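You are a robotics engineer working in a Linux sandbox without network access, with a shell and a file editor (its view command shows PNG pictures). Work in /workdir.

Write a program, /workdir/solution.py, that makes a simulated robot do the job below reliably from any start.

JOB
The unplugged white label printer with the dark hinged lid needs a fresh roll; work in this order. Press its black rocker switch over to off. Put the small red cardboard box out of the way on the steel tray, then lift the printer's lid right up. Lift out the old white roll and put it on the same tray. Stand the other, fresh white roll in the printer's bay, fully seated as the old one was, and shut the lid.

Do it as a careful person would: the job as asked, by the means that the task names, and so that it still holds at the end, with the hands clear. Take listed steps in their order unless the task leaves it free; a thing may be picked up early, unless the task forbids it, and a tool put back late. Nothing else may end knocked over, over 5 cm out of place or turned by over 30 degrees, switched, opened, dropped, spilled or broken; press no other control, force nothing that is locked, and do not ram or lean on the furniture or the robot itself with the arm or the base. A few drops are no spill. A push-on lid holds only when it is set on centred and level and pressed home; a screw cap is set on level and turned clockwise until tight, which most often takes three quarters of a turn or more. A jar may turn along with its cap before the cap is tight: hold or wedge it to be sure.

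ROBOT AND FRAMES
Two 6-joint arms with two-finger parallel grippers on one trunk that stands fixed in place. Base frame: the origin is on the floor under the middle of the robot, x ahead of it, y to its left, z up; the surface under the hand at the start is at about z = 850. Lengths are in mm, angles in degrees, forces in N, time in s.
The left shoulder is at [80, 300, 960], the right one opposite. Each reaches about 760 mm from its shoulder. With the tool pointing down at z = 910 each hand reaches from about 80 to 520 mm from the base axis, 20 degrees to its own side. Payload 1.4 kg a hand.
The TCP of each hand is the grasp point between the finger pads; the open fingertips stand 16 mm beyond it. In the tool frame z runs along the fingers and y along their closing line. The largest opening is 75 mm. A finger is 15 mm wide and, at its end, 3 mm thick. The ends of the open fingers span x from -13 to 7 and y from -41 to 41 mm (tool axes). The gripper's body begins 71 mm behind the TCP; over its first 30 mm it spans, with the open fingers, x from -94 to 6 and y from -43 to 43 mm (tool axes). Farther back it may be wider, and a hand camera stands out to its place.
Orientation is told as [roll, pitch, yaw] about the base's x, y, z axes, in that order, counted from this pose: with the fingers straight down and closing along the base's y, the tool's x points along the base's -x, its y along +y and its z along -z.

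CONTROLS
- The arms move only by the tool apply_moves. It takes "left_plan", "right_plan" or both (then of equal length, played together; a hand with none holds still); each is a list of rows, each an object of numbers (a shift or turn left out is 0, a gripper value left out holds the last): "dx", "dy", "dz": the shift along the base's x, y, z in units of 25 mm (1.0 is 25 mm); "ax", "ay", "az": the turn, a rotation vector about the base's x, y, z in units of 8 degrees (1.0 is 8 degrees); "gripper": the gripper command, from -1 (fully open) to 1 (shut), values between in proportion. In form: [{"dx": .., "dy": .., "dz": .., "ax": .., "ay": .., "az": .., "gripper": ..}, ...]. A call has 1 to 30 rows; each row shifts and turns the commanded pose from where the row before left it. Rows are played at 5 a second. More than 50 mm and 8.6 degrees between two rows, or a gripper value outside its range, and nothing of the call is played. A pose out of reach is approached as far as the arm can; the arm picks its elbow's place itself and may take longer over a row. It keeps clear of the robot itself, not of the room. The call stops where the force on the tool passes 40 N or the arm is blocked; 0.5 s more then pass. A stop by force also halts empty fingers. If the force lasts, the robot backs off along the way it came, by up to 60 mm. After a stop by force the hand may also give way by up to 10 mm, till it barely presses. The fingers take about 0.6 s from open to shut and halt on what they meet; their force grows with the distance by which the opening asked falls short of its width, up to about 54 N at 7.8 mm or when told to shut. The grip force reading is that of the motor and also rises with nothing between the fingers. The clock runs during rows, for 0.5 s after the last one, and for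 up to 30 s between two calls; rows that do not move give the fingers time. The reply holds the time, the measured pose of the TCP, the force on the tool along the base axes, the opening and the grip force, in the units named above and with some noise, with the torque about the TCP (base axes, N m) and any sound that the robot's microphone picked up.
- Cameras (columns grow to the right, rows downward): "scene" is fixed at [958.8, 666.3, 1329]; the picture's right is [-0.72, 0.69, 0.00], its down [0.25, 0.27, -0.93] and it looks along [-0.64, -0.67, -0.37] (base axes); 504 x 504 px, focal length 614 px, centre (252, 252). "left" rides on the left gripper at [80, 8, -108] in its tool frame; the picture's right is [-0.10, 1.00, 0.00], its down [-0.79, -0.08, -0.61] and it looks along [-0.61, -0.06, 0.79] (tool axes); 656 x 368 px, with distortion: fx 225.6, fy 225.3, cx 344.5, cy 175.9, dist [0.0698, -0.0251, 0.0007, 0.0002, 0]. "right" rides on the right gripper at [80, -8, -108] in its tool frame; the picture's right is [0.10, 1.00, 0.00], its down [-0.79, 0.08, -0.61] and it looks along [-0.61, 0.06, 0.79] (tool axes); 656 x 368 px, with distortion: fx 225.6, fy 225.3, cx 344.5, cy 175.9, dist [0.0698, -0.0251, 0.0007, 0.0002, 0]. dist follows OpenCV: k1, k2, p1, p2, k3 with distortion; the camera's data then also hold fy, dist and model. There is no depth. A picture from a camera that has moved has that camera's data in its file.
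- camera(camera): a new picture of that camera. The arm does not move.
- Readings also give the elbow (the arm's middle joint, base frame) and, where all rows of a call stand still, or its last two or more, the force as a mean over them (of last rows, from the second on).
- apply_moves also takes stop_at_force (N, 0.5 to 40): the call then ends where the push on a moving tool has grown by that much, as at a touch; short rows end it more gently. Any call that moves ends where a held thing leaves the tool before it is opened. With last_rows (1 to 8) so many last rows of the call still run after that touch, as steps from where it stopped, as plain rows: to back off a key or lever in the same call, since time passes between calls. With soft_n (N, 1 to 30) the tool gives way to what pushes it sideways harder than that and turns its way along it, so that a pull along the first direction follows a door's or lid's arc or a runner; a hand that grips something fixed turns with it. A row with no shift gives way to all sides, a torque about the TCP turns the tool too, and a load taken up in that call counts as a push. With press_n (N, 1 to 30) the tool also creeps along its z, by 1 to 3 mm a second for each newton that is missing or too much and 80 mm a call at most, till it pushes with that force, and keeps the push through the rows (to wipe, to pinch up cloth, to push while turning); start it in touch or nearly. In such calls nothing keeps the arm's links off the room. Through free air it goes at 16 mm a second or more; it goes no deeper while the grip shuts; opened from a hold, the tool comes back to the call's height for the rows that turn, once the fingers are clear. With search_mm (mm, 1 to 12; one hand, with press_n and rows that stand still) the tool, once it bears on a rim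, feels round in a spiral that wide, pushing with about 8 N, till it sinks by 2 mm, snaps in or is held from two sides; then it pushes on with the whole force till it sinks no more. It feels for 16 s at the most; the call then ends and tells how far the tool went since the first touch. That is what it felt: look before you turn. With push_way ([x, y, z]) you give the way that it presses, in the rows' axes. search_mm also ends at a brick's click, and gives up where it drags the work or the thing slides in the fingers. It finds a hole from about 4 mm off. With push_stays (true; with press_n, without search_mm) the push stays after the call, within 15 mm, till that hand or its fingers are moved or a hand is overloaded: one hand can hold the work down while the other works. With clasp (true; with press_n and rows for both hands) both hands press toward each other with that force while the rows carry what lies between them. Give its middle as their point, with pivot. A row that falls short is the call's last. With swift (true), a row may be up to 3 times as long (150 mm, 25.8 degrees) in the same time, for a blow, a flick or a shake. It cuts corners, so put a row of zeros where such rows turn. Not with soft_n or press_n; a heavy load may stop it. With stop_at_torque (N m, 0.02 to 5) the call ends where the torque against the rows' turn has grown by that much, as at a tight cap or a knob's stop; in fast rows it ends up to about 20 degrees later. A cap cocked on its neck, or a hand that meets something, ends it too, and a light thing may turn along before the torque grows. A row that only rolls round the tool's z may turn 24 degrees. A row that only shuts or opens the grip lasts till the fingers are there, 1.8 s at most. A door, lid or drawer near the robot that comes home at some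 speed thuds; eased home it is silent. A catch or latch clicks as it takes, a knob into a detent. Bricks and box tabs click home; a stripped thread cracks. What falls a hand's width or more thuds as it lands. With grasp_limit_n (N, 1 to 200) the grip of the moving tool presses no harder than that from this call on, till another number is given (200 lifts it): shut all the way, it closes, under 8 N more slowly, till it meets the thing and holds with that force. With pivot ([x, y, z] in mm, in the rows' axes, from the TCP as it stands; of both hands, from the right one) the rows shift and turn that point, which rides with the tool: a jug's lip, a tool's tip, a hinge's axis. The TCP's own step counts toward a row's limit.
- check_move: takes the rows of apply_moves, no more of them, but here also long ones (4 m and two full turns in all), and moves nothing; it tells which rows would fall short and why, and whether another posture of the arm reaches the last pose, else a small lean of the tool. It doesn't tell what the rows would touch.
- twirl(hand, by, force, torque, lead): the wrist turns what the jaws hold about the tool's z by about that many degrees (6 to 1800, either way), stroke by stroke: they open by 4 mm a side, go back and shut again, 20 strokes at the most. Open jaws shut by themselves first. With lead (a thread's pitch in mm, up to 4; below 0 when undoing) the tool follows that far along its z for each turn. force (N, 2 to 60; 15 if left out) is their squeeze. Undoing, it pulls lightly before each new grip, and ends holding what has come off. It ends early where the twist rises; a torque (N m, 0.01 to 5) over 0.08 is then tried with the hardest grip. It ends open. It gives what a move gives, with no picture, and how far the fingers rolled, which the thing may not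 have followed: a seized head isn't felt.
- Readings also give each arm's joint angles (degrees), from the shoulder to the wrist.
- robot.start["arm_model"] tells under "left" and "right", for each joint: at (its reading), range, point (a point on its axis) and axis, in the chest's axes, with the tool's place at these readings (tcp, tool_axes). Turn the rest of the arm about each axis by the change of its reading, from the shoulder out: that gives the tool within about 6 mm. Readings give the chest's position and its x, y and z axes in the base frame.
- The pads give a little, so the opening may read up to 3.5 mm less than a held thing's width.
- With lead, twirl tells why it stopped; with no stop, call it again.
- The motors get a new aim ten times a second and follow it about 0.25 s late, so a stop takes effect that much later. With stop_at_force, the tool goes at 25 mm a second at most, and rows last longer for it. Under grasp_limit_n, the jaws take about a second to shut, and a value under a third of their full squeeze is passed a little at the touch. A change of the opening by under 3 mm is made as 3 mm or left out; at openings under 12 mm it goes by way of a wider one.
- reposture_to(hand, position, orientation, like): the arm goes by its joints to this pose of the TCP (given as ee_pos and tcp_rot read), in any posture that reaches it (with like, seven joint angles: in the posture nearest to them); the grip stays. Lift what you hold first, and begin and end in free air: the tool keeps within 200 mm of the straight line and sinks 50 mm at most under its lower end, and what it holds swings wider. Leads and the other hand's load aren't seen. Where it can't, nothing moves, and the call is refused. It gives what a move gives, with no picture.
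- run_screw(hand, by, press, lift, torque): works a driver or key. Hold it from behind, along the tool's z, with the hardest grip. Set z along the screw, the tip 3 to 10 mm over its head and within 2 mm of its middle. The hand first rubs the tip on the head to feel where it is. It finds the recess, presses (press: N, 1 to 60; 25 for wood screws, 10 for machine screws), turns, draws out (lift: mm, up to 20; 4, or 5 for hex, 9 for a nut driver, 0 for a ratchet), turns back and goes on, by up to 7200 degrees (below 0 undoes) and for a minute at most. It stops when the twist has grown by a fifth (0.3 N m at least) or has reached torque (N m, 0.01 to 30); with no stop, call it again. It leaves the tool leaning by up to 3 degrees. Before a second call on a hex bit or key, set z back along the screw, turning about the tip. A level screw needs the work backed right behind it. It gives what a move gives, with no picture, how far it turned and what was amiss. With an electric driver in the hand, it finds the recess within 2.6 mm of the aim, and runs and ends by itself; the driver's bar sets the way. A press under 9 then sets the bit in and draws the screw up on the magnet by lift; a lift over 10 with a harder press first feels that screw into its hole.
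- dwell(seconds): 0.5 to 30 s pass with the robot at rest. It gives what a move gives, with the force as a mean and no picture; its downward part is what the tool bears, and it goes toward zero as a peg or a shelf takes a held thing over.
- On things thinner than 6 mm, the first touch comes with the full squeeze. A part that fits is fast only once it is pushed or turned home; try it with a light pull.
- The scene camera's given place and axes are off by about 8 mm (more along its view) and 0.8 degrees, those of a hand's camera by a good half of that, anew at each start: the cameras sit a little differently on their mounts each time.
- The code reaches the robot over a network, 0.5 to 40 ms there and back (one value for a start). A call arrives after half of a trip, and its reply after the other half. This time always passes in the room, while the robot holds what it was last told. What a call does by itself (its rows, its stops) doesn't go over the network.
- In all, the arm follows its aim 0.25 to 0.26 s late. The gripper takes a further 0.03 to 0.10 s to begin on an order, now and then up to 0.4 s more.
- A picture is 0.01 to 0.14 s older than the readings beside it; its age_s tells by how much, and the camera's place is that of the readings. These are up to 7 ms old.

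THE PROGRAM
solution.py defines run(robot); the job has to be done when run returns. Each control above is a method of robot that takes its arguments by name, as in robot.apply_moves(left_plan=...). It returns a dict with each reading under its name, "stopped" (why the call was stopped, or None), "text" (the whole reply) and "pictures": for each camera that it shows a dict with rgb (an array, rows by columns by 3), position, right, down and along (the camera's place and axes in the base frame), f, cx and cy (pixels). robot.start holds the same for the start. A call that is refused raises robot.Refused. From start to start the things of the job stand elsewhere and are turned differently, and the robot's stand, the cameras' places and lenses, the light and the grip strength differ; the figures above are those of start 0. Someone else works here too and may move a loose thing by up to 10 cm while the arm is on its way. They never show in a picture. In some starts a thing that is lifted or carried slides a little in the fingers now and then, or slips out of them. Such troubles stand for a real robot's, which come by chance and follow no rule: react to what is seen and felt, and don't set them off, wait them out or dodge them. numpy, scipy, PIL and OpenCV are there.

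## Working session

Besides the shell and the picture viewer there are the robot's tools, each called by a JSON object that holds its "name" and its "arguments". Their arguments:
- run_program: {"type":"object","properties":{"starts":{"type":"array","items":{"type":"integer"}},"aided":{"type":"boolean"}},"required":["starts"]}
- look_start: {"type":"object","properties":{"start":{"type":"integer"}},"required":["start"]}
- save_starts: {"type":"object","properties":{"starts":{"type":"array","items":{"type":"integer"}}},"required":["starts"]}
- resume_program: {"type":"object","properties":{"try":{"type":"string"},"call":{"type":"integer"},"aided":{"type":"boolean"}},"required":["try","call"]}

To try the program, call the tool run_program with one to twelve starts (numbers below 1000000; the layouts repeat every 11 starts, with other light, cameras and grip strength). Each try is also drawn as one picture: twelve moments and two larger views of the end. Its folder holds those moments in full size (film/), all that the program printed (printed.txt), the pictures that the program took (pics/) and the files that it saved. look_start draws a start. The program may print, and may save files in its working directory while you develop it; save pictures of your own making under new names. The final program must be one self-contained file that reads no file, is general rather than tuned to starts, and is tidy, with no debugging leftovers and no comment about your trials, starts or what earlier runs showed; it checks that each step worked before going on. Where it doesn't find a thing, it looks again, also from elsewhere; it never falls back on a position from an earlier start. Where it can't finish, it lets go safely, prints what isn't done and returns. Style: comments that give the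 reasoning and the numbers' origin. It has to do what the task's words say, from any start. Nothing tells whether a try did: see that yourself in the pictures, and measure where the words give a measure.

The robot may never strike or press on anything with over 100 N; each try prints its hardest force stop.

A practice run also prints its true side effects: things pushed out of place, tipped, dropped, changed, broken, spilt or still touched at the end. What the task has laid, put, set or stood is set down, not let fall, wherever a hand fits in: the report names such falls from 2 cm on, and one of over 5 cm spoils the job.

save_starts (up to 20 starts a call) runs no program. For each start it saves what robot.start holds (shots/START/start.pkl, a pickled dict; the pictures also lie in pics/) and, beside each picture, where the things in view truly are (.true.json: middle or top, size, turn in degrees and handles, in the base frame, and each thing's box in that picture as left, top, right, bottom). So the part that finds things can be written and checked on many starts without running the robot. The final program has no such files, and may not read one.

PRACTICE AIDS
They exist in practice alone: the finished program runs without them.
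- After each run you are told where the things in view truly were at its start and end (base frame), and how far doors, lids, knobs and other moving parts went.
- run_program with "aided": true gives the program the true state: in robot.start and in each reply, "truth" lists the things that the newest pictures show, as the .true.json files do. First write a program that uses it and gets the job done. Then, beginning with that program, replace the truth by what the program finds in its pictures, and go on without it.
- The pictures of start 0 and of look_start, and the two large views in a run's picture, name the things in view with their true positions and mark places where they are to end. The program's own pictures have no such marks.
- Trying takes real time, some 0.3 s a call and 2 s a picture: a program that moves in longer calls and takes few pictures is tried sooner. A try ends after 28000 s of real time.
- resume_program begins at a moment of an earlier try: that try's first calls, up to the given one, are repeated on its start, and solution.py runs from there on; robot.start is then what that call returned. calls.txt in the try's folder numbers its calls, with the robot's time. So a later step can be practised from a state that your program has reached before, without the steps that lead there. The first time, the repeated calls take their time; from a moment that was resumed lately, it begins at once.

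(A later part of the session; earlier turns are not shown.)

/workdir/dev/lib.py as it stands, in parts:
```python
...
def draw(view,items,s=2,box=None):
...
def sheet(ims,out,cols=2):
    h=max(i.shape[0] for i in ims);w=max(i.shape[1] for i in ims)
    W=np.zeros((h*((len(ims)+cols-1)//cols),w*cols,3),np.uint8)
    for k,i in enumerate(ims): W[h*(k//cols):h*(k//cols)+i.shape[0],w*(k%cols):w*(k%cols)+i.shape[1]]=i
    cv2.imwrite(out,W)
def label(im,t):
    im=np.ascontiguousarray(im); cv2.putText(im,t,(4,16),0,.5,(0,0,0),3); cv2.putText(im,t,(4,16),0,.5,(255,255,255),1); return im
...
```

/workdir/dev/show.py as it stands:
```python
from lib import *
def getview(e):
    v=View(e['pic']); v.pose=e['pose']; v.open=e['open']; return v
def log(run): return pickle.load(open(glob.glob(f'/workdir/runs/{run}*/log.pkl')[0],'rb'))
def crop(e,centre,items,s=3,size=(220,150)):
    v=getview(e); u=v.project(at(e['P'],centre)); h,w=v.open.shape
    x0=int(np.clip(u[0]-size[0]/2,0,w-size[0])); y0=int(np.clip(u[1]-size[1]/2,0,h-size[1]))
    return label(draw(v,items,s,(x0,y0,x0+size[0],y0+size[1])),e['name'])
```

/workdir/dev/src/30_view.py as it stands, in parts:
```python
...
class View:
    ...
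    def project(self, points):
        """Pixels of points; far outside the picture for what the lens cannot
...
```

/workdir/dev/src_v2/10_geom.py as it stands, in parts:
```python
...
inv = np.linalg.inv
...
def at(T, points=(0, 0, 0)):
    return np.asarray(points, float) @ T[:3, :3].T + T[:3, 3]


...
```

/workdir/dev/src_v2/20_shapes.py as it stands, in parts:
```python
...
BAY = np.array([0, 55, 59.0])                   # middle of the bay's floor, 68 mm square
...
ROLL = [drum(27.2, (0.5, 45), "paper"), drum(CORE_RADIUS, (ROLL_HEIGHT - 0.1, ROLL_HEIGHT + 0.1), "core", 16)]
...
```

{"name": "run_program", "arguments": {"starts": [1100,1211,1322,1433,1544,1655,1766,1877,1988,2099,2210]}}

```text
start 1100: the program ran to its end; ended at 338 s after 170 calls; force stops 0; side effects: none; picture: runs/019_start1100/film.png
truly, at the start (base frame, mm): label printer power switch middle [562.0, -127.0, 888.0], turned to 7.0 degrees (shut -7.0, open 7.0); spare parts box middle [513.0, 5.0, 984.0], turned 111.0 degrees; steel tray middle [501.0, 279.0, 862.0], turned -175.0 degrees; label printer lid middle [520.0, 13.0, 959.0], turned to -0.0 degrees (shut 0.0, open 100.0); label roll middle [514.0, 12.0, 932.0], turned 157.0 degrees; label roll middle [515.0, -196.0, 873.0], turned -174.0 degrees; label roll bay top [520.0, 15.0, 909.0], turned 0.0 degrees; label printer print key middle [528.0, -133.0, 882.0], slid to -0.0 (shut 0.0, open 3.0); label printer middle [520.0, -40.0, 890.0], turned 0.0 degrees; label printer cord middle [544.0, 108.0, 890.0]; green-capped vial middle [706.0, -328.0, 869.0], turned -99.0 degrees; yellow-capped vial middle [706.0, -356.0, 869.0], turned -86.0 degrees; red vial rack middle [720.0, -300.0, 858.0],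 turned -90.0 degrees; label drawer middle [674.0, -240.0, 721.0], slid to 0.0 (shut 0.0, open 458.0); crimp-top vial middle [706.0, -128.0, 869.0], turned -90.0 degrees; white-capped microtube middle [706.0, -478.0, 873.0], turned -103.0 degrees
truly, at the end (base frame, mm): label printer power switch middle [562.0, -127.0, 888.0], turned to -7.0 degrees (shut -7.0, open 7.0); spare parts box middle [516.0, 210.0, 861.0], turned 170.0 degrees; steel tray middle [501.0, 279.0, 862.0], turned -175.0 degrees; label printer lid middle [520.0, 13.0, 959.0], turned to -0.0 degrees (shut 0.0, open 100.0); label roll middle [505.0, 330.0, 875.0], turned 155.0 degrees; label roll bay top [520.0, 15.0, 909.0], turned 0.0 degrees; label printer print key middle [528.0, -133.0, 882.0], slid to -0.0 (shut 0.0, open 3.0); label printer cord middle [544.0, 108.0, 890.0]; label printer middle [520.0, -40.0, 890.0], turned 0.0 degrees; label printer plug middle [620.0, 110.0, 872.0], turned -89.0 degrees; green-capped vial middle [706.0, -300.0, 869.0], turned -94.0 degrees; green-capped vial middle [706.0, -328.0, 869.0], turned -99.0 degrees; green-capped vial middle [706.0, -272.0, 869.0], turned -81.0 degrees; yellow-capped vial middle [706.0, -356.0, 869.0], turned -86.0 degrees; green-capped vial middle [706.0, -244.0, 869.0], turned -105.0 degrees; red vial rack middle [720.0, -300.0, 858.0], turned -90.0 degrees
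truly, parts that move: label printer power switch turns from -7 (shut) to 7 (open) degrees: 7 at the start, -7 to 7 on the way, -7 at the end; label printer lid turns from 0 (shut) to 100 (open) degrees: -0 at the start, -0 to 100 on the way, -0 at the end; label printer print key slides from 0 (shut) to 3 (open) mm: -0 at the start, -0 to -0 on the way, -0 at the end; label drawer slides from 0 (shut) to 458 (open) mm: 0 at the start, 0 to 0 on the way, 0 at the end; vial drawer slides from 0 (shut) to 458 (open) mm: 0 at the start, 0 to 0 on the way, 0 at the end; filter drawer slides from 0 (shut) to 458 (open) mm: 0 at the start, 0 to 0 on the way, 0 at the end; analytical balance tare button slides from 0 (shut) to 2 (open) mm: -0 at the start, -0 to -0 on the way, -0 at the end
Done: the printer is off and shut, with the fresh roll in it.

start 1211: the program ran to its end; ended at 327 s after 176 calls; force stops 0; side effects: none; picture: runs/019_start1211/film.png
truly, at the start (base frame, mm): label printer power switch middle [512.0, -177.0, 888.0], turned to 7.0 degrees (shut -7.0, open 7.0); spare parts box middle [469.0, -27.0, 984.0], turned 59.0 degrees; steel tray middle [476.0, 253.0, 862.0], turned -15.0 degrees; label printer lid middle [470.0, -37.0, 959.0], turned to -0.0 degrees (shut 0.0, open 100.0); label roll middle [470.0, -35.0, 932.0], turned 0.0 degrees; label roll middle [582.0, -305.0, 873.0], turned -97.0 degrees; label roll bay top [470.0, -35.0, 909.0], turned 0.0 degrees; label printer print key middle [478.0, -183.0, 882.0], slid to -0.0 (shut 0.0, open 3.0); label printer middle [470.0, -90.0, 890.0], turned 0.0 degrees; green-capped vial middle [656.0, -294.0, 869.0], turned -105.0 degrees; green-capped vial middle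 [656.0, -322.0, 869.0], turned -81.0 degrees; green-capped vial middle [656.0, -350.0, 869.0], turned -94.0 degrees; red vial rack middle [670.0, -350.0, 858.0], turned -90.0 degrees; label drawer middle [624.0, -290.0, 721.0], slid to 0.0 (shut 0.0, open 458.0); crimp-top vial middle [656.0, -178.0, 869.0], turned -90.0 degrees; yellow-capped vial middle [684.0, -294.0, 869.0], turned -92.0 degrees
truly, at the end (base frame, mm): label printer power switch middle [512.0, -177.0, 888.0], turned to -7.0 degrees (shut -7.0, open 7.0); spare parts box middle [426.0, 198.0, 861.0], turned 61.0 degrees; steel tray middle [476.0, 253.0, 862.0], turned -15.0 degrees; label printer lid middle [470.0, -37.0, 959.0], turned to -0.0 degrees (shut 0.0, open 100.0); label roll middle [487.0, 302.0, 875.0], turned -10.0 degrees; label roll bay top [470.0, -35.0, 909.0], turned 0.0 degrees; label printer print key middle [478.0, -183.0, 882.0], slid to -0.0 (shut 0.0, open 3.0); label printer middle [470.0, -90.0, 890.0], turned 0.0 degrees; label printer cord middle [494.0, 58.0, 890.0]; green-capped vial middle [656.0, -294.0, 869.0], turned -105.0 degrees; green-capped vial middle [656.0, -322.0, 869.0], turned -81.0 degrees; green-capped vial middle [656.0, -350.0, 869.0], turned -94.0 degrees; green-capped vial middle [656.0, -378.0, 869.0], turned -99.0 degrees; tablet dish middle [655.0, 330.0, 857.0], turned -90.0 degrees; yellow-capped vial middle [656.0, -406.0, 869.0], turned -86.0 degrees; label printer plug middle [570.0, 60.0, 872.0], turned -89.0 degrees
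truly, parts that move: label printer power switch turns from -7 (shut) to 7 (open) degrees: 7 at the start, -7 to 7 on the way, -7 at the end; label printer lid turns from 0 (shut) to 100 (open) degrees: -0 at the start, -0 to 100 on the way, -0 at the end; label printer print key slides from 0 (shut) to 3 (open) mm: -0 at the start, -0 to -0 on the way, -0 at the end; label drawer slides from 0 (shut) to 458 (open) mm: 0 at the start, 0 to 0 on the way, 0 at the end; vial drawer slides from 0 (shut) to 458 (open) mm: 0 at the start, 0 to 0 on the way, 0 at the end; filter drawer slides from 0 (shut) to 458 (open) mm: 0 at the start, 0 to 0 on the way, 0 at the end; analytical balance tare button slides from 0 (shut) to 2 (open) mm: -0 at the start, -0 to -0 on the way, -0 at the end
Done: the printer is off and shut, with the fresh roll in it.

start 1322: the program ran to its end; ended at 281 s after 157 calls; force stops 0; side effects: none; picture: runs/019_start1322/film.png
truly, at the start (base frame, mm): label printer power switch middle [562.0, -227.0, 888.0], turned to 7.0 degrees (shut -7.0, open 7.0); spare parts box middle [504.0, -96.0, 984.0], turned 23.0 degrees; steel tray middle [468.0, 160.0, 862.0], turned 179.0 degrees; label printer lid middle [520.0, -87.0, 959.0], turned to -0.0 degrees (shut 0.0, open 100.0); label roll middle [593.0, -299.0, 873.0], turned 176.0 degrees; label roll bay top [520.0, -85.0, 909.0], turned 0.0 degrees; label printer print key middle [528.0, -233.0, 882.0], slid to -0.0 (shut 0.0, open 3.0); label printer middle [520.0, -140.0, 890.0], turned 0.0 degrees; tablet middle [698.0, 292.0, 857.0], turned 53.0 degrees; tablet middle [698.0, 266.0, 857.0], turned -46.0 degrees; tablet dish middle [705.0, 280.0,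 857.0], turned -90.0 degrees; crimp-top vial middle [706.0, -228.0, 869.0], turned -90.0 degrees; tablet middle [712.0, 279.0, 857.0], turned 36.0 degrees; label drawer middle [674.0, -340.0, 721.0], slid to 0.0 (shut 0.0, open 458.0); label printer cord middle [544.0, 8.0, 890.0]; crimp-top vial middle [706.0, -200.0, 869.0], turned -90.0 degrees
truly, at the end (base frame, mm): label printer power switch middle [562.0, -227.0, 888.0], turned to -7.0 degrees (shut -7.0, open 7.0); spare parts box middle [472.0, 89.0, 861.0], turned 40.0 degrees; steel tray middle [468.0, 160.0, 862.0], turned 179.0 degrees; label printer lid middle [520.0, -87.0, 959.0], turned to -0.0 degrees (shut 0.0, open 100.0); label roll middle [436.0, 206.0, 875.0], turned -76.0 degrees; label roll middle [524.0, -85.0, 932.0], turned -154.0 degrees; label roll bay top [520.0, -85.0, 909.0], turned 0.0 degrees; label printer print key middle [528.0, -233.0, 882.0], slid to -0.0 (shut 0.0, open 3.0); label printer middle [520.0, -140.0, 890.0], turned 0.0 degrees; label printer cord middle [544.0, 8.0, 890.0]; tablet middle [698.0, 292.0, 857.0], turned 53.0 degrees; tablet middle [698.0, 266.0, 857.0], turned -46.0 degrees; green-capped vial middle [706.0, -344.0, 869.0], turned -105.0 degrees; crimp-top vial middle [706.0, -228.0, 869.0], turned -90.0 degrees; green-capped vial middle [706.0, -372.0, 869.0], turned -81.0 degrees; tablet dish middle [705.0, 280.0, 857.0], turned -90.0 degrees
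truly, parts that move: label printer power switch turns from -7 (shut) to 7 (open) degrees: 7 at the start, -7 to 7 on the way, -7 at the end; label printer lid turns from 0 (shut) to 100 (open) degrees: -0 at the start, -0 to 100 on the way, -0 at the end; label printer print key slides from 0 (shut) to 3 (open) mm: -0 at the start, -0 to -0 on the way, -0 at the end; label drawer slides from 0 (shut) to 458 (open) mm: 0 at the start, 0 to 0 on the way, 0 at the end; vial drawer slides from 0 (shut) to 458 (open) mm: 0 at the start, 0 to 0 on the way, 0 at the end
Done: the printer is off and shut, with the fresh roll in it.

start 1433: the program ran to its end; ended at 297 s after 161 calls; force stops 0; side effects: none; picture: runs/019_start1433/film.png
truly, at the start (base frame, mm): label printer power switch middle [562.0, -177.0, 888.0], turned to 7.0 degrees (shut -7.0, open 7.0); spare parts box middle [530.0, -28.0, 984.0], turned -41.0 degrees; steel tray middle [509.0, 250.0, 862.0], turned 153.0 degrees; label printer lid middle [520.0, -37.0, 959.0], turned to -0.0 degrees (shut 0.0, open 100.0); label roll middle [557.0, -283.0, 873.0], turned -164.0 degrees; label roll bay top [520.0, -35.0, 909.0], turned 0.0 degrees; label printer print key middle [528.0, -183.0, 882.0], slid to -0.0 (shut 0.0, open 3.0); label printer middle [520.0, -90.0, 890.0], turned 0.0 degrees; label printer cord middle [544.0, 59.0, 888.0]; green-capped vial middle [706.0, -294.0, 869.0], turned -105.0 degrees; tablet dish middle [705.0, 330.0, 857.0], turned -90.0 degrees; tablet middle [712.0, 329.0, 857.0], turned 36.0 degrees; label drawer middle [674.0, -290.0, 721.0], slid to 0.0 (shut 0.0, open 458.0); vial drawer middle [674.0, 270.0, 721.0], slid to 0.0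 (shut 0.0, open 458.0); red vial rack middle [720.0, -350.0, 858.0], turned -90.0 degrees; label printer plug middle [620.0, 60.0, 872.0], turned -89.0 degrees
truly, at the end (base frame, mm): label printer power switch middle [562.0, -177.0, 888.0], turned to -7.0 degrees (shut -7.0, open 7.0); spare parts box middle [468.0, 228.0, 861.0], turned -11.0 degrees; steel tray middle [509.0, 250.0, 862.0], turned 153.0 degrees; label printer lid middle [520.0, -37.0, 959.0], turned to -0.0 degrees (shut 0.0, open 100.0); label roll middle [508.0, 308.0, 875.0], turned -10.0 degrees; label roll bay top [520.0, -35.0, 909.0], turned 0.0 degrees; label printer print key middle [528.0, -183.0, 882.0], slid to -0.0 (shut 0.0, open 3.0); label printer middle [520.0, -90.0, 890.0], turned 0.0 degrees; label printer cord middle [544.0, 59.0, 888.0]; green-capped vial middle [706.0, -294.0, 869.0], turned -105.0 degrees; green-capped vial middle [706.0, -322.0, 869.0], turned -81.0 degrees; label printer plug middle [620.0, 60.0, 872.0], turned -89.0 degrees; green-capped vial middle [706.0, -350.0, 869.0], turned -94.0 degrees; tablet dish middle [705.0, 330.0, 857.0], turned -90.0 degrees; green-capped vial middle [706.0, -378.0, 869.0], turned -99.0 degrees; tablet middle [712.0, 329.0, 857.0], turned 36.0 degrees
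truly, parts that move: label printer power switch turns from -7 (shut) to 7 (open) degrees: 7 at the start, -7 to 7 on the way, -7 at the end; label printer lid turns from 0 (shut) to 100 (open) degrees: -0 at the start, -0 to 100 on the way, -0 at the end; label printer print key slides from 0 (shut) to 3 (open) mm: -0 at the start, -0 to -0 on the way, -0 at the end; label drawer slides from 0 (shut) to 458 (open) mm: 0 at the start, 0 to 0 on the way, 0 at the end; vial drawer slides from 0 (shut) to 458 (open) mm: 0 at the start, 0 to 0 on the way, 0 at the end; filter drawer slides from 0 (shut) to 458 (open) mm: 0 at the start, 0 to 0 on the way, 0 at the end; analytical balance tare button slides from 0 (shut) to 2 (open) mm: -0 at the start, -0 to -0 on the way, -0 at the end
Done: the printer is off and shut, with the fresh roll in it.

start 1544: the program ran to its end; ended at 288 s after 153 calls; force stops 0; side effects: none; picture: runs/019_start1544/film.png
truly, at the start (base frame, mm): label printer power switch middle [562.0, -227.0, 888.0], turned to 7.0 degrees (shut -7.0, open 7.0); spare parts box middle [543.0, -100.0, 984.0], turned -106.0 degrees; steel tray middle [520.0, 180.0, 862.0], turned 0.0 degrees; label printer lid middle [520.0, -87.0, 959.0], turned to -0.0 degrees (shut 0.0, open 100.0); label roll middle [577.0, -334.0, 873.0], turned 75.0 degrees; label roll bay top [520.0, -85.0, 909.0], turned 0.0 degrees; label printer print key middle [528.0, -233.0, 882.0], slid to -0.0 (shut 0.0, open 3.0); label printer middle [520.0, -140.0, 890.0], turned 0.0 degrees; tablet dish middle [705.0, 280.0, 857.0], turned -90.0 degrees; green-capped vial middle [706.0, -344.0, 869.0], turned -105.0 degrees; tablet middle [712.0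, 279.0, 857.0], turned 36.0 degrees; green-capped vial middle [706.0, -372.0, 869.0], turned -81.0 degrees; crimp-top vial middle [706.0, -228.0, 869.0], turned -90.0 degrees; label drawer middle [674.0, -340.0, 721.0], slid to 0.0 (shut 0.0, open 458.0); crimp-top vial middle [706.0, -200.0, 869.0], turned -90.0 degrees; label printer cord middle [544.0, 9.0, 889.0]
truly, at the end (base frame, mm): label printer power switch middle [562.0, -227.0, 888.0], turned to -7.0 degrees (shut -7.0, open 7.0); spare parts box middle [485.0, 109.0, 861.0], turned -139.0 degrees; steel tray middle [520.0, 180.0, 862.0], turned 0.0 degrees; label printer lid middle [520.0, -87.0, 959.0], turned to -0.0 degrees (shut 0.0, open 100.0); label roll middle [484.0, 222.0, 875.0], turned -158.0 degrees; label roll middle [524.0, -83.0, 932.0], turned 104.0 degrees; label roll bay top [520.0, -85.0, 909.0], turned 0.0 degrees; label printer print key middle [528.0, -233.0, 882.0], slid to -0.0 (shut 0.0, open 3.0); label printer middle [520.0, -140.0, 890.0], turned 0.0 degrees; label printer cord middle [544.0, 9.0, 889.0]; green-capped vial middle [706.0, -344.0, 869.0], turned -105.0 degrees; tablet dish middle [705.0, 280.0, 857.0], turned -90.0 degrees; crimp-top vial middle [706.0, -228.0, 869.0], turned -90.0 degrees; green-capped vial middle [706.0, -372.0, 869.0], turned -81.0 degrees; tablet middle [712.0, 279.0, 857.0], turned 36.0 degrees; crimp-top vial middle [706.0, -200.0, 869.0], turned -90.0 degrees
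truly, parts that move: label printer power switch turns from -7 (shut) to 7 (open) degrees: 7 at the start, -7 to 7 on the way, -7 at the end; label printer lid turns from 0 (shut) to 100 (open) degrees: -0 at the start, -0 to 100 on the way, -0 at the end; label printer print key slides from 0 (shut) to 3 (open) mm: -0 at the start, -0 to -0 on the way, -0 at the end; label drawer slides from 0 (shut) to 458 (open) mm: 0 at the start, 0 to 0 on the way, 0 at the end; vial drawer slides from 0 (shut) to 458 (open) mm: 0 at the start, 0 to 0 on the way, 0 at the end
Done: the printer is off and shut, with the fresh roll in it.

start 1655: the program ran to its end; ended at 294 s after 153 calls; force stops 0; side effects: none; picture: runs/019_start1655/film.png
truly, at the start (base frame, mm): label printer power switch middle [562.0, -227.0, 888.0], turned to 7.0 degrees (shut -7.0, open 7.0); spare parts box middle [520.0, -73.0, 984.0], turned 33.0 degrees; steel tray middle [502.0, 179.0, 862.0], turned 95.0 degrees; label printer lid middle [520.0, -87.0, 959.0], turned to -0.0 degrees (shut 0.0, open 100.0); label roll middle [567.0, -328.0, 873.0], turned -156.0 degrees; label roll bay top [520.0, -85.0, 909.0], turned 0.0 degrees; label printer print key middle [528.0, -233.0, 882.0], slid to -0.0 (shut 0.0, open 3.0); label printer middle [520.0, -140.0, 890.0], turned 0.0 degrees; green-capped vial middle [706.0, -344.0, 869.0], turned -105.0 degrees; crimp-top vial middle [706.0, -228.0, 869.0], turned -90.0 degrees; label drawer middle [674.0, -340.0, 721.0], slid to 0.0 (shut 0.0, open 458.0); crimp-top vial middle [706.0, -200.0, 869.0], turned -90.0 degrees; crimp-top vial middle [706.0, -172.0, 869.0], turned -90.0 degrees; black vial rack middle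 [720.0, -200.0, 858.0], turned -90.0 degrees; red vial rack middle [720.0, -400.0, 858.0], turned -90.0 degrees; label printer cord middle [544.0, 8.0, 890.0]
truly, at the end (base frame, mm): label printer power switch middle [562.0, -227.0, 888.0], turned to -7.0 degrees (shut -7.0, open 7.0); spare parts box middle [441.0, 139.0, 861.0], turned 50.0 degrees; steel tray middle [502.0, 179.0, 862.0], turned 95.0 degrees; label printer lid middle [520.0, -87.0, 959.0], turned to -0.0 degrees (shut 0.0, open 100.0); label roll middle [577.0, 188.0, 875.0], turned -20.0 degrees; label roll bay top [520.0, -85.0, 909.0], turned 0.0 degrees; label printer print key middle [528.0, -233.0, 882.0], slid to -0.0 (shut 0.0, open 3.0); label printer middle [520.0, -140.0, 890.0], turned 0.0 degrees; label printer cord middle [544.0, 8.0, 890.0]; tablet middle [698.0, 292.0, 857.0], turned 53.0 degrees; tablet middle [698.0, 266.0, 857.0], turned -46.0 degrees; green-capped vial middle [706.0, -344.0, 869.0], turned -105.0 degrees; crimp-top vial middle [706.0, -228.0, 869.0], turned -90.0 degrees; green-capped vial middle [706.0, -372.0, 869.0], turned -81.0 degrees; tablet dish middle [705.0, 280.0, 857.0], turned -90.0 degrees; crimp-top vial middle [706.0, -200.0, 869.0], turned -90.0 degrees
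truly, parts that move: label printer power switch turns from -7 (shut) to 7 (open) degrees: 7 at the start, -7 to 7 on the way, -7 at the end; label printer lid turns from 0 (shut) to 100 (open) degrees: -0 at the start, -0 to 100 on the way, -0 at the end; label printer print key slides from 0 (shut) to 3 (open) mm: -0 at the start, -0 to -0 on the way, -0 at the end; label drawer slides from 0 (shut) to 458 (open) mm: 0 at the start, 0 to 0 on the way, 0 at the end; vial drawer slides from 0 (shut) to 458 (open) mm: 0 at the start, 0 to 0 on the way, 0 at the end
Done: the printer is off and shut, with the fresh roll in it.

start 1766: the program ran to its end; ended at 321 s after 182 calls; force stops 0; side effects: none; picture: runs/019_start1766/film.png
truly, at the start (base frame, mm): label printer power switch middle [612.0, -177.0, 888.0], turned to 7.0 degrees (shut -7.0, open 7.0); spare parts box middle [582.0, -20.0, 984.0], turned -46.0 degrees; steel tray middle [555.0, 207.0, 862.0], turned -92.0 degrees; label printer lid middle [570.0, -37.0, 959.0], turned to -0.0 degrees (shut 0.0, open 100.0); label roll middle [586.0, -273.0, 873.0], turned 126.0 degrees; label roll bay top [570.0, -35.0, 909.0], turned 0.0 degrees; label printer print key middle [578.0, -183.0, 882.0], slid to -0.0 (shut 0.0, open 3.0); label printer middle [570.0, -90.0, 890.0], turned 0.0 degrees; label printer cord middle [594.0, 58.0, 890.0]; tablet dish middle [755.0, 330.0, 857.0], turned -90.0 degrees; label printer plug middle [670.0, 60.0, 872.0], turned -89.0 degrees; vial drawer middle [724.0, 270.0, 721.0], slid to 0.0 (shut 0.0, open 458.0); label drawer middle [724.0, -290.0, 721.0], slid to 0.0 (shut 0.0, open 458.0); crimp-top vial middle [756.0, -178.0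, 869.0], turned -90.0 degrees; crimp-top vial middle [756.0, -150.0, 869.0], turned -90.0 degrees; crimp-top vial middle [756.0, -122.0, 869.0], turned -90.0 degrees
truly, at the end (base frame, mm): label printer power switch middle [612.0, -177.0, 888.0], turned to -7.0 degrees (shut -7.0, open 7.0); spare parts box middle [510.0, 207.0, 861.0], turned -10.0 degrees; steel tray middle [555.0, 207.0, 862.0], turned -92.0 degrees; label printer lid middle [570.0, -37.0, 959.0], turned to -0.0 degrees (shut 0.0, open 100.0); label roll middle [625.0, 246.0, 875.0], turned -60.0 degrees; label roll bay top [570.0, -35.0, 909.0], turned 0.0 degrees; label printer print key middle [578.0, -183.0, 882.0], slid to -0.0 (shut 0.0, open 3.0); label printer middle [570.0, -90.0, 890.0], turned 0.0 degrees; label printer cord middle [594.0, 58.0, 890.0]; label printer plug middle [670.0, 60.0, 872.0], turned -89.0 degrees; green-capped vial middle [756.0, -322.0, 869.0], turned -81.0 degrees; green-capped vial middle [756.0, -350.0, 869.0], turned -94.0 degrees; tablet middle [748.0, 316.0, 857.0], turned -46.0 degrees; tablet middle [748.0, 342.0, 857.0], turned 53.0 degrees; green-capped vial middle [756.0, -378.0, 869.0], turned -99.0 degrees; tablet dish middle [755.0, 330.0, 857.0], turned -90.0 degrees
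truly, parts that move: label printer power switch turns from -7 (shut) to 7 (open) degrees: 7 at the start, -7 to 7 on the way, -7 at the end; label printer lid turns from 0 (shut) to 100 (open) degrees: -0 at the start, -0 to 100 on the way, -0 at the end; label printer print key slides from 0 (shut) to 3 (open) mm: -0 at the start, -0 to -0 on the way, -0 at the end; vial drawer slides from 0 (shut) to 458 (open) mm: 0 at the start, 0 to 0 on the way, 0 at the end; label drawer slides from 0 (shut) to 458 (open) mm: 0 at the start, 0 to 0 on the way, 0 at the end; filter drawer slides from 0 (shut) to 458 (open) mm: 0 at the start, 0 to 0 on the way, 0 at the end; analytical balance tare button slides from 0 (shut) to 2 (open) mm: -0 at the start, -0 to -0 on the way, -0 at the end
Done: the printer is off and shut, with the fresh roll in it.

start 1877: the program ran to its end; ended at 304 s after 153 calls; force stops 0; side effects: none; picture: runs/019_start1877/film.png
truly, at the start (base frame, mm): label printer power switch middle [512.0, -127.0, 888.0], turned to 7.0 degrees (shut -7.0, open 7.0); spare parts box middle [485.0, 26.0, 984.0], turned -107.0 degrees; steel tray middle [453.0, 266.0, 862.0], turned 89.0 degrees; label printer lid middle [470.0, 13.0, 959.0], turned to -0.0 degrees (shut 0.0, open 100.0); label roll middle [474.0, 23.0, 932.0], turned 114.0 degrees; label roll middle [538.0, -268.0, 873.0], turned 122.0 degrees; label roll bay top [470.0, 15.0, 909.0], turned 0.0 degrees; label printer print key middle [478.0, -133.0, 882.0], slid to -0.0 (shut 0.0, open 3.0); label printer cord middle [494.0, 108.0, 890.0]; label printer plug middle [570.0, 110.0, 872.0], turned -89.0 degrees; green-capped vial middle [656.0, -300.0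, 869.0], turned -94.0 degrees; green-capped vial middle [656.0, -272.0, 869.0], turned -81.0 degrees; green-capped vial middle [656.0, -328.0, 869.0], turned -99.0 degrees; green-capped vial middle [656.0, -244.0, 869.0], turned -105.0 degrees; tablet dish middle [655.0, 380.0, 857.0], turned -90.0 degrees; red vial rack middle [670.0, -300.0, 858.0], turned -90.0 degrees
truly, at the end (base frame, mm): label printer power switch middle [512.0, -127.0, 888.0], turned to -7.0 degrees (shut -7.0, open 7.0); spare parts box middle [374.0, 239.0, 861.0], turned -120.0 degrees; steel tray middle [453.0, 266.0, 862.0], turned 89.0 degrees; label printer lid middle [470.0, 13.0, 959.0], turned to -0.0 degrees (shut 0.0, open 100.0); label roll middle [524.0, 296.0, 875.0], turned 85.0 degrees; label roll bay top [470.0, 15.0, 909.0], turned 0.0 degrees; label printer print key middle [478.0, -133.0, 882.0], slid to -0.0 (shut 0.0, open 3.0); label printer cord middle [494.0, 108.0, 890.0]; label printer plug middle [570.0, 110.0, 872.0], turned -89.0 degrees; label printer middle [470.0, -40.0, 890.0], turned 0.0 degrees; green-capped vial middle [656.0, -300.0, 869.0], turned -94.0 degrees; green-capped vial middle [656.0, -328.0, 869.0], turned -99.0 degrees; green-capped vial middle [656.0, -272.0, 869.0], turned -81.0 degrees; yellow-capped vial middle [656.0, -356.0, 869.0], turned -86.0 degrees; green-capped vial middle [656.0, -244.0, 869.0], turned -105.0 degrees; red vial rack middle [670.0, -300.0, 858.0], turned -90.0 degrees
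truly, parts that move: label printer power switch turns from -7 (shut) to 7 (open) degrees: 7 at the start, -7 to 7 on the way, -7 at the end; label printer lid turns from 0 (shut) to 100 (open) degrees: -0 at the start, -0 to 100 on the way, -0 at the end; label printer print key slides from 0 (shut) to 3 (open) mm: -0 at the start, -0 to -0 on the way, -0 at the end; vial drawer slides from 0 (shut) to 458 (open) mm: 0 at the start, 0 to 0 on the way, 0 at the end; filter drawer slides from 0 (shut) to 458 (open) mm: 0 at the start, 0 to 0 on the way, 0 at the end; analytical balance tare button slides from 0 (shut) to 2 (open) mm: -0 at the start, -0 to -0 on the way, -0 at the end
Done: the printer is off and shut, with the fresh roll in it.

start 1988: the program ran to its end; ended at 304 s after 154 calls; force stops 0; side effects: none; picture: runs/019_start1988/film.png
truly, at the start (base frame, mm): label printer power switch middle [512.0, -127.0, 888.0], turned to 7.0 degrees (shut -7.0, open 7.0); spare parts box middle [454.0, 10.0, 984.0], turned -114.0 degrees; steel tray middle [482.0, 298.0, 862.0], turned -166.0 degrees; label printer lid middle [470.0, 13.0, 959.0], turned to -0.0 degrees (shut 0.0, open 100.0); label roll middle [474.0, 19.0, 932.0], turned -114.0 degrees; label roll middle [555.0, -195.0, 873.0], turned -86.0 degrees; label roll bay top [470.0, 15.0, 909.0], turned 0.0 degrees; label printer print key middle [478.0, -133.0, 882.0], slid to -0.0 (shut 0.0, open 3.0); green-capped vial middle [656.0, -300.0, 869.0], turned -94.0 degrees; green-capped vial middle [656.0, -272.0, 869.0], turned -81.0 degrees; green-capped vial middle [656.0, -328.0, 869.0], turned -99.0 degrees; green-capped vial middle [656.0, -244.0,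 869.0], turned -105.0 degrees; yellow-capped vial middle [656.0, -356.0, 869.0], turned -86.0 degrees; label printer cord middle [494.0, 108.0, 890.0]; red vial rack middle [670.0, -300.0, 858.0], turned -90.0 degrees; label printer middle [470.0, -40.0, 890.0], turned 0.0 degrees
truly, at the end (base frame, mm): label printer power switch middle [512.0, -127.0, 888.0], turned to -7.0 degrees (shut -7.0, open 7.0); spare parts box middle [461.0, 223.0, 861.0], turned -130.0 degrees; steel tray middle [482.0, 298.0, 862.0], turned -166.0 degrees; label printer lid middle [470.0, 13.0, 959.0], turned to -0.0 degrees (shut 0.0, open 100.0); label roll middle [502.0, 350.0, 875.0], turned -127.0 degrees; label roll bay top [470.0, 15.0, 909.0], turned 0.0 degrees; label printer print key middle [478.0, -133.0, 882.0], slid to -0.0 (shut 0.0, open 3.0); label printer cord middle [494.0, 108.0, 890.0]; label printer plug middle [570.0, 110.0, 872.0], turned -89.0 degrees; label printer middle [470.0, -40.0, 890.0], turned 0.0 degrees; green-capped vial middle [656.0, -300.0, 869.0], turned -94.0 degrees; green-capped vial middle [656.0, -328.0, 869.0], turned -99.0 degrees; green-capped vial middle [656.0, -272.0, 869.0], turned -81.0 degrees; yellow-capped vial middle [656.0, -356.0, 869.0], turned -86.0 degrees; green-capped vial middle [656.0, -244.0, 869.0], turned -105.0 degrees; tablet dish middle [655.0, 380.0, 857.0], turned -90.0 degrees
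truly, parts that move: label printer power switch turns from -7 (shut) to 7 (open) degrees: 7 at the start, -7 to 7 on the way, -7 at the end; label printer lid turns from 0 (shut) to 100 (open) degrees: -0 at the start, -0 to 100 on the way, -0 at the end; label printer print key slides from 0 (shut) to 3 (open) mm: -0 at the start, -0 to -0 on the way, -0 at the end; vial drawer slides from 0 (shut) to 458 (open) mm: 0 at the start, 0 to 0 on the way, 0 at the end; analytical balance tare button slides from 0 (shut) to 2 (open) mm: -0 at the start, -0 to -0 on the way, -0 at the end; filter drawer slides from 0 (shut) to 458 (open) mm: 0 at the start, 0 to 0 on the way, 0 at the end
Done: the printer is off and shut, with the fresh roll in it.

start 2099: the program ran to its end; ended at 381 s after 208 calls; force stops 0; side effects: none; picture: runs/019_start2099/film.png
truly, at the start (base frame, mm): label printer power switch middle [562.0, -177.0, 888.0], turned to 7.0 degrees (shut -7.0, open 7.0); spare parts box middle [542.0, -30.0, 984.0], turned -71.0 degrees; steel tray middle [520.0, 230.0, 862.0], turned 0.0 degrees; label printer lid middle [520.0, -37.0, 959.0], turned to -0.0 degrees (shut 0.0, open 100.0); label roll middle [615.0, -343.0, 873.0], turned 175.0 degrees; label roll bay top [520.0, -35.0, 909.0], turned 0.0 degrees; label printer print key middle [528.0, -183.0, 882.0], slid to -0.0 (shut 0.0, open 3.0); label printer middle [520.0, -90.0, 890.0], turned 0.0 degrees; label printer cord middle [544.0, 59.0, 889.0]; green-capped vial middle [706.0, -294.0, 869.0], turned -105.0 degrees; green-capped vial middle [706.0, -322.0, 869.0], turned -81.0 degrees; tablet dish middle [705.0, 330.0, 857.0], turned -90.0 degrees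; green-capped vial middle [706.0, -350.0, 869.0], turned -94.0 degrees; green-capped vial middle [706.0, -378.0, 869.0], turned -99.0 degrees; label drawer middle [674.0, -290.0, 721.0], slid to 0.0 (shut 0.0, open 458.0); vial drawer middle [674.0, 270.0, 721.0], slid to 0.0 (shut 0.0, open 458.0)
truly, at the end (base frame, mm): label printer power switch middle [561.0, -177.0, 888.0], turned to -7.0 degrees (shut -7.0, open 7.0); spare parts box middle [527.0, 304.0, 861.0], turned 0.0 degrees; steel tray middle [520.0, 230.0, 862.0], turned 0.0 degrees; label printer lid middle [520.0, -37.0, 959.0], turned to -0.0 degrees (shut 0.0, open 100.0); label roll middle [493.0, 192.0, 875.0], turned -74.0 degrees; label roll middle [522.0, -34.0, 932.0], turned -150.0 degrees; label roll bay top [520.0, -35.0, 909.0], turned 0.0 degrees; label printer print key middle [527.0, -182.0, 882.0], slid to -0.0 (shut 0.0, open 3.0); label printer middle [520.0, -90.0, 890.0], turned 0.0 degrees; label printer cord middle [544.0, 59.0, 890.0]; green-capped vial middle [706.0, -294.0, 869.0], turned -105.0 degrees; label printer plug middle [620.0, 60.0, 872.0], turned -89.0 degrees; green-capped vial middle [706.0, -322.0, 869.0], turned -81.0 degrees; green-capped vial middle [706.0, -350.0, 869.0], turned -94.0 degrees; tablet dish middle [705.0, 330.0, 857.0], turned -90.0 degrees; green-capped vial middle [706.0, -378.0, 869.0], turned -99.0 degrees
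truly, parts that move: label printer power switch turns from -7 (shut) to 7 (open) degrees: 7 at the start, -7 to 7 on the way, -7 at the end; label printer lid turns from 0 (shut) to 100 (open) degrees: -0 at the start, -0 to 100 on the way, -0 at the end; label printer print key slides from 0 (shut) to 3 (open) mm: -0 at the start, -0 to -0 on the way, -0 at the end; label drawer slides from 0 (shut) to 458 (open) mm: 0 at the start, 0 to 0 on the way, 0 at the end; vial drawer slides from 0 (shut) to 458 (open) mm: 0 at the start, 0 to 0 on the way, 0 at the end; filter drawer slides from 0 (shut) to 458 (open) mm: 0 at the start, 0 to 0 on the way, 0 at the end
Done: the printer is off and shut, with the fresh roll in it.

start 2210: the program ran to its end; ended at 358 s after 189 calls; force stops 0; side effects: none; picture: runs/019_start2210/film.png
truly, at the start (base frame, mm): label printer power switch middle [562.0, -127.0, 888.0], turned to 7.0 degrees (shut -7.0, open 7.0); spare parts box middle [530.0, 16.0, 984.0], turned 82.0 degrees; steel tray middle [482.0, 305.0, 862.0], turned 1.0 degrees; label printer lid middle [520.0, 13.0, 959.0], turned to -0.0 degrees (shut 0.0, open 100.0); label roll middle [513.0, 19.0, 932.0], turned 139.0 degrees; label roll middle [637.0, -174.0, 873.0], turned 178.0 degrees; label roll bay top [520.0, 15.0, 909.0], turned 0.0 degrees; label printer print key middle [528.0, -133.0, 882.0], slid to -0.0 (shut 0.0, open 3.0); label printer middle [520.0, -40.0, 890.0], turned 0.0 degrees; label printer cord middle [544.0, 108.0, 890.0]; green-capped vial middle [706.0, -272.0, 869.0], turned -81.0 degrees; yellow-capped vial middle [706.0, -356.0, 869.0], turned -86.0 degrees; green-capped vial middle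 [706.0, -244.0, 869.0], turned -105.0 degrees; red vial rack middle [720.0, -300.0, 858.0], turned -90.0 degrees; label drawer middle [674.0, -240.0, 721.0], slid to 0.0 (shut 0.0, open 458.0); yellow-capped vial middle [734.0, -244.0, 869.0], turned -92.0 degrees
truly, at the end (base frame, mm): label printer power switch middle [562.0, -127.0, 888.0], turned to -7.0 degrees (shut -7.0, open 7.0); spare parts box middle [447.0, 235.0, 861.0], turned -11.0 degrees; steel tray middle [482.0, 305.0, 862.0], turned 1.0 degrees; label printer lid middle [520.0, 13.0, 959.0], turned to -0.0 degrees (shut 0.0, open 100.0); label roll middle [448.0, 353.0, 875.0], turned 128.0 degrees; label roll bay top [520.0, 15.0, 909.0], turned 0.0 degrees; label printer print key middle [528.0, -133.0, 882.0], slid to -0.0 (shut 0.0, open 3.0); label printer cord middle [544.0, 108.0, 890.0]; label printer middle [520.0, -40.0, 890.0], turned 0.0 degrees; label printer plug middle [620.0, 110.0, 872.0], turned -89.0 degrees; green-capped vial middle [706.0, -300.0, 869.0], turned -94.0 degrees; green-capped vial middle [706.0, -272.0, 869.0], turned -81.0 degrees; green-capped vial middle [706.0, -328.0, 869.0], turned -99.0 degrees; green-capped vial middle [706.0, -244.0, 869.0], turned -105.0 degrees; yellow-capped vial middle [706.0, -356.0, 869.0], turned -86.0 degrees; tablet dish middle [705.0, 380.0, 857.0], turned -90.0 degrees
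truly, parts that move: label printer power switch turns from -7 (shut) to 7 (open) degrees: 7 at the start, -7 to 7 on the way, -7 at the end; label printer lid turns from 0 (shut) to 100 (open) degrees: -0 at the start, -0 to 100 on the way, -0 at the end; label printer print key slides from 0 (shut) to 3 (open) mm: -0 at the start, -0 to -0 on the way, -0 at the end; label drawer slides from 0 (shut) to 458 (open) mm: 0 at the start, 0 to 0 on the way, 0 at the end; vial drawer slides from 0 (shut) to 458 (open) mm: 0 at the start, 0 to 0 on the way, 0 at the end; filter drawer slides from 0 (shut) to 458 (open) mm: 0 at the start, 0 to 0 on the way, 0 at the end
Done: the printer is off and shut, with the fresh roll in it.
```

```bash
cd /workdir/dev; rm -rf src_v2; cp -r src src_v2; cat > seat.py <<'E'
from show import *
ims=[]
for p in sorted(glob.glob(f'/workdir/runs/{sys.argv[1]}*/log.pkl')):
    L=pickle.load(open(p,'rb')); es=[e for e in L if 'let_go' in e['name']]; e=es[-1]; v=getview(e)
    u=v.project(at(e['P'],BAY+30*Z)); x0=int(np.clip(u[0]-105,0,656-210)); y0=int(np.clip(u[1]-80,0,368-160))
    T=e['things']['fresh roll']
    ims.append(label(draw(v,[(ROLL,T)],2,(x0,y0,x0+210,y0+160)),p.split('/')[-2][9:]+' '+str(at(inv(e['P']),at(T))-BAY)))
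sheet(ims,'/tmp/v.png',4)
E
python seat.py 019; for d in ../runs/019*; do echo $(basename $d) "low:" $(grep -E " lower " $d/trace.txt | awk '{print $4}') "| F:" $(grep -c False $d/trace.txt) "| rock" $(grep rocker $d/trace.txt | awk '{printf "%.1f ",$3}') "| lid" $(grep "  lid" $d/trace.txt | awk '{printf "%s/%s ",$3,$4}') "| load" $(grep "  load" $d/trace.txt | awk '{printf "%s ",$3}') "| tray" $(grep "  tray" $d/trace.txt | awk '{printf "%s ",$3}') $(grep -c fallen $d/trace.txt); done
```

```text
019_start1100 low: 1.6 3.4 3.5 | F: 1 | rock -6.5 | lid 1.0/0.91 1.0/0.79 101.0/0.91 101.0/0.88 100.0/0.85 1.0/0.92 | load 1.0 0.7 0.84 | tray 1.38 1
019_start1211 low: 4.2 0.5 2.2 | F: 0 | rock -5.7 | lid 0.0/0.89 0.0/0.84 99.0/0.73 100.0/0.88 100.0/0.68 0.0/0.73 | load 1.0 1.0 0.67 0.92 | tray 1.81 0
019_start1322 low: 3.2 5.2 2.2 | F: 0 | rock -5.6 | lid 0.0/0.91 0.0/0.9 99.0/0.63 100.0/0.52 100.0/0.68 0.0/0.93 | load 1.0 0.67 0.86 | tray 1.09 0
019_start1433 low: 0.7 0.5 1.1 | F: 0 | rock -7.6 | lid 0.0/0.96 0.0/0.92 99.0/0.9 98.0/0.82 99.0/0.68 0.0/0.95 | load 1.0 0.7 0.88 | tray 1.51 0
019_start1544 low: 7.6 8.2 1.5 | F: 0 | rock -8.0 | lid 0.0/0.97 0.0/0.89 99.0/0.72 100.0/0.7 100.0/0.77 0.0/0.94 | load 0.79 0.68 0.84 | tray 1.64 0
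019_start1655 low: 3.8 1.4 2.3 | F: 0 | rock -5.7 | lid 0.0/0.94 0.0/0.95 98.0/0.85 99.0/0.65 99.0/0.57 0.0/0.91 | load 1.0 0.79 0.78 | tray 1.29 0
019_start1766 low: 2.4 1.5 2.0 | F: 0 | rock -4.9 | lid 1.0/0.89 0.0/0.94 99.0/0.92 98.0/0.76 97.0/0.45 0.0/0.93 | load 1.0 0.77 0.85 0.77 | tray 1.11 0
019_start1877 low: 3.2 2.4 2.0 | F: 0 | rock -5.1 | lid 1.0/0.49 2.0/0.44 100.0/0.9 101.0/0.93 100.0/0.82 1.0/0.88 | load 1.0 0.69 0.97 | tray 1.17 0
019_start1988 low: 3.3 2.1 1.2 | F: 0 | rock -6.9 | lid 1.0/0.64 1.0/0.72 100.0/0.91 101.0/0.91 100.0/0.81 1.0/0.65 | load 0.94 0.73 0.99 | tray 1.5 0
019_start2099 low: -0.2 -0.1 3.9 2.8 | F: 2 | rock -6.2 | lid 0.0/0.94 0.0/0.95 100.0/0.9 98.0/0.63 99.0/0.55 0.0/0.87 | load 0.9 0.95 1.0 0.63 0.87 | tray 1.56 0
019_start2210 low: 5.6 1.9 4.0 0.8 | F: 0 | rock -7.3 | lid 1.0/0.91 1.0/0.86 99.0/0.9 100.0/0.98 99.0/0.83 1.0/0.91 | load 1.0 1.0 0.9 0.63 0.83 | tray 1.08 0
```

View /tmp/v.png

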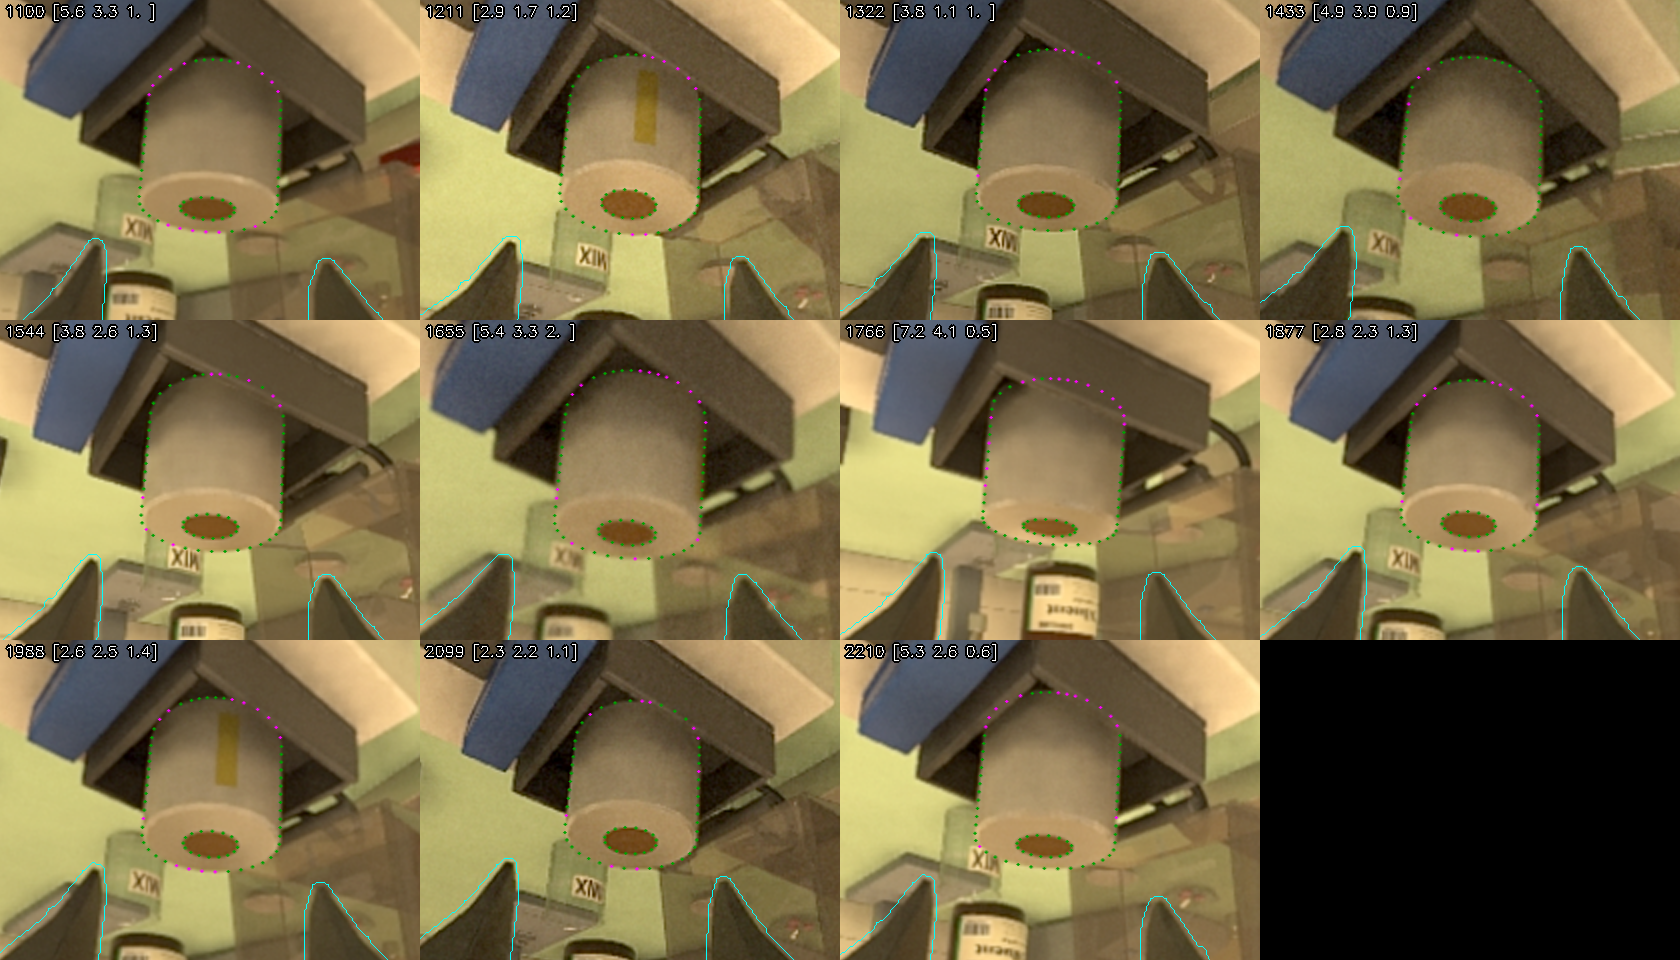

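```bash
cd /workdir/dev; grep -n -B14 -A8 "False" ../runs/019_start1100/trace.txt | cut -c1-220; grep -n -B7 -A3 "approach False" ../runs/019_start2099/trace.txt | cut -c1-200; grep -h "reply" ../runs/019*/trace.txt | cut -c1-110 | sed 's/^\[[0-9]*\] *//' | awk -F' w ' '{print $1}' | sort | uniq -c | sort -rn | head
```

```text
63-[70] travel right [ 350. -300. 1030.] h0 t15 r0 err [ 1.5 -0.2  1.6] t 130.4
64-[71] look 18 right lookouts A [-0.  -0.3  0.1] P [517.5 -42.4  -0.2] fresh roll [ 508.5 -197.   849.3] old roll [507.1  13.5 911.7]
65-[71] plan old roll ('left', '[502.9  12.5 952.6] h12 t46 r0', 216)
66-[72] travel right [ 265.1 -505.1 1030. ] h-45 t15 r0 err [ 4.8 -2.5  0.7] t 137.3
67-[73] travel left [389.6 -11.9 992.6] h12 t42 r-0 err [1.2 0.2 3.2] t 141.3
68-[74] look 19 left approach A [-0.6 -0.8  1.4] P [517.6 -42.4  -0.2] old roll [507.1  13.5 911.7] fresh roll [ 508.5 -197.   849.3]
69-[75] travel left [464.2   4.2 991.2] h12 t46 r0 err [-1.  -0.6  1.5] t 143.9
70-[76] look 20 left approach A [-0.  -0.2 -0.2] P [517.6 -42.4  -0.2] old roll [509.7  10.4 910.9] fresh roll [ 508.5 -197.   849.3]
71-[79] look 21 left approach A [ 0.2  0.3 -0.3] P [517.6 -42.4  -0.2] red box [512.9 211.  853.3] -10
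72-[80] settle left [ 0.3 -0.   0.4] -> [ 0.3 -0.   0.4] 80
73-[80] == approach True
74-[82] grip left 0 53.0 [ 0.1  0.4 -0.8]
75-[83]   reply left stopped in row 7 (left hand): the held thing left the tool; the commanded pose is now the measured one ['stopped in row 7 (left hand): the held thing left the tool; the commanded pose is now the meas
76-[84] grip left 70.33237651430937 70.7 [0. 0. 0.]
77:[84] == pick False
78-[85] travel left [ 350.  300. 1030.] h0 t15 r0 err [3.  0.4 1.3] t 163.4
79-[86] travel right [ 350. -300. 1030.] h0 t15 r0 err [ 2.2 -2.1 -0.7] t 166.4
80-[87] look 22 right lookouts A [-0.1 -0.2  0. ] P [517.6 -42.4  -0.2] fresh roll [ 508.5 -197.   849.3]
81-[88] look 23 scene lookouts A  P [517.6 -42.4  -0.2] fresh roll [ 508.5 -197.   849.3]
82-[89] look 24 left lookouts A [ 0.3  0.8 -0.2] P [517.5 -42.5  -0.2] red box [515.4 208.1 851.9] -10
83-[89]   fallen old roll 3 (array([511.2,  11.5, 933.1]), array([ 0., -0., 10.])) [] 15s
84-[89] plan old roll ('left', '[506.9  10.8 951.3] h9 t46 r-0', 216)
85-[90] travel right [ 265.1 -505.1 1030. ] h-45 t15 r0 err [1.5 0.8 1.1] t 188.0
20-[26] travel left [ 350.  300. 1030.] h0 t15 r0 err [0.7 0.9 1.2] t 44.4
21-[27] look 7 right lookouts A [-0.2  0.6  0.5] P [520.9 -93.    0.3] fresh roll [ 618.9 -347.6  850.9]
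22-[28] look 8 scene lookouts A  P [520.8 -93.2   0.3] red box [535.7 -18.5 974.7] -70 fresh roll [ 618.9 -347.6  850.9]
23-[28] plan red box ('left', '[534.2 -14.1 993.7] h-70 t50 r0', 432)
24-[29] travel right [ 265.1 -505.1 1030. ] h-45 t15 r0 err [-1.3  1.3 -4.6] t 56.0
25-[30] travel left [ 494.2   98.4 1033.7] h-70 t42 r-0 err [-0.9  0.   1.3] t 59.8
26-[31] look 9 left approach A [ 6.5  3.1 -7.7] P [519.9 -93.8   0.3] red box [543.1 -37.5 974.9] -70
27:[31] == approach False
28-[31] == pick False
29-[31] plan red box ('left', '[541.4 -32.7 992.8] h-70 t58 r0', 2)
30-[32] travel left [ 499.8   83.9 1032.8] h-70 t42 r0 err [-0.9 -0.6 -0.2] t 69.1
     11 reply right None ['heard: click']
      4 reply right None ['heard: thud']
      4 reply left None ['heard: thud']
      1 reply left stopped in row 7 (left hand): the held thing left the tool; the commanded pose is now the me
```

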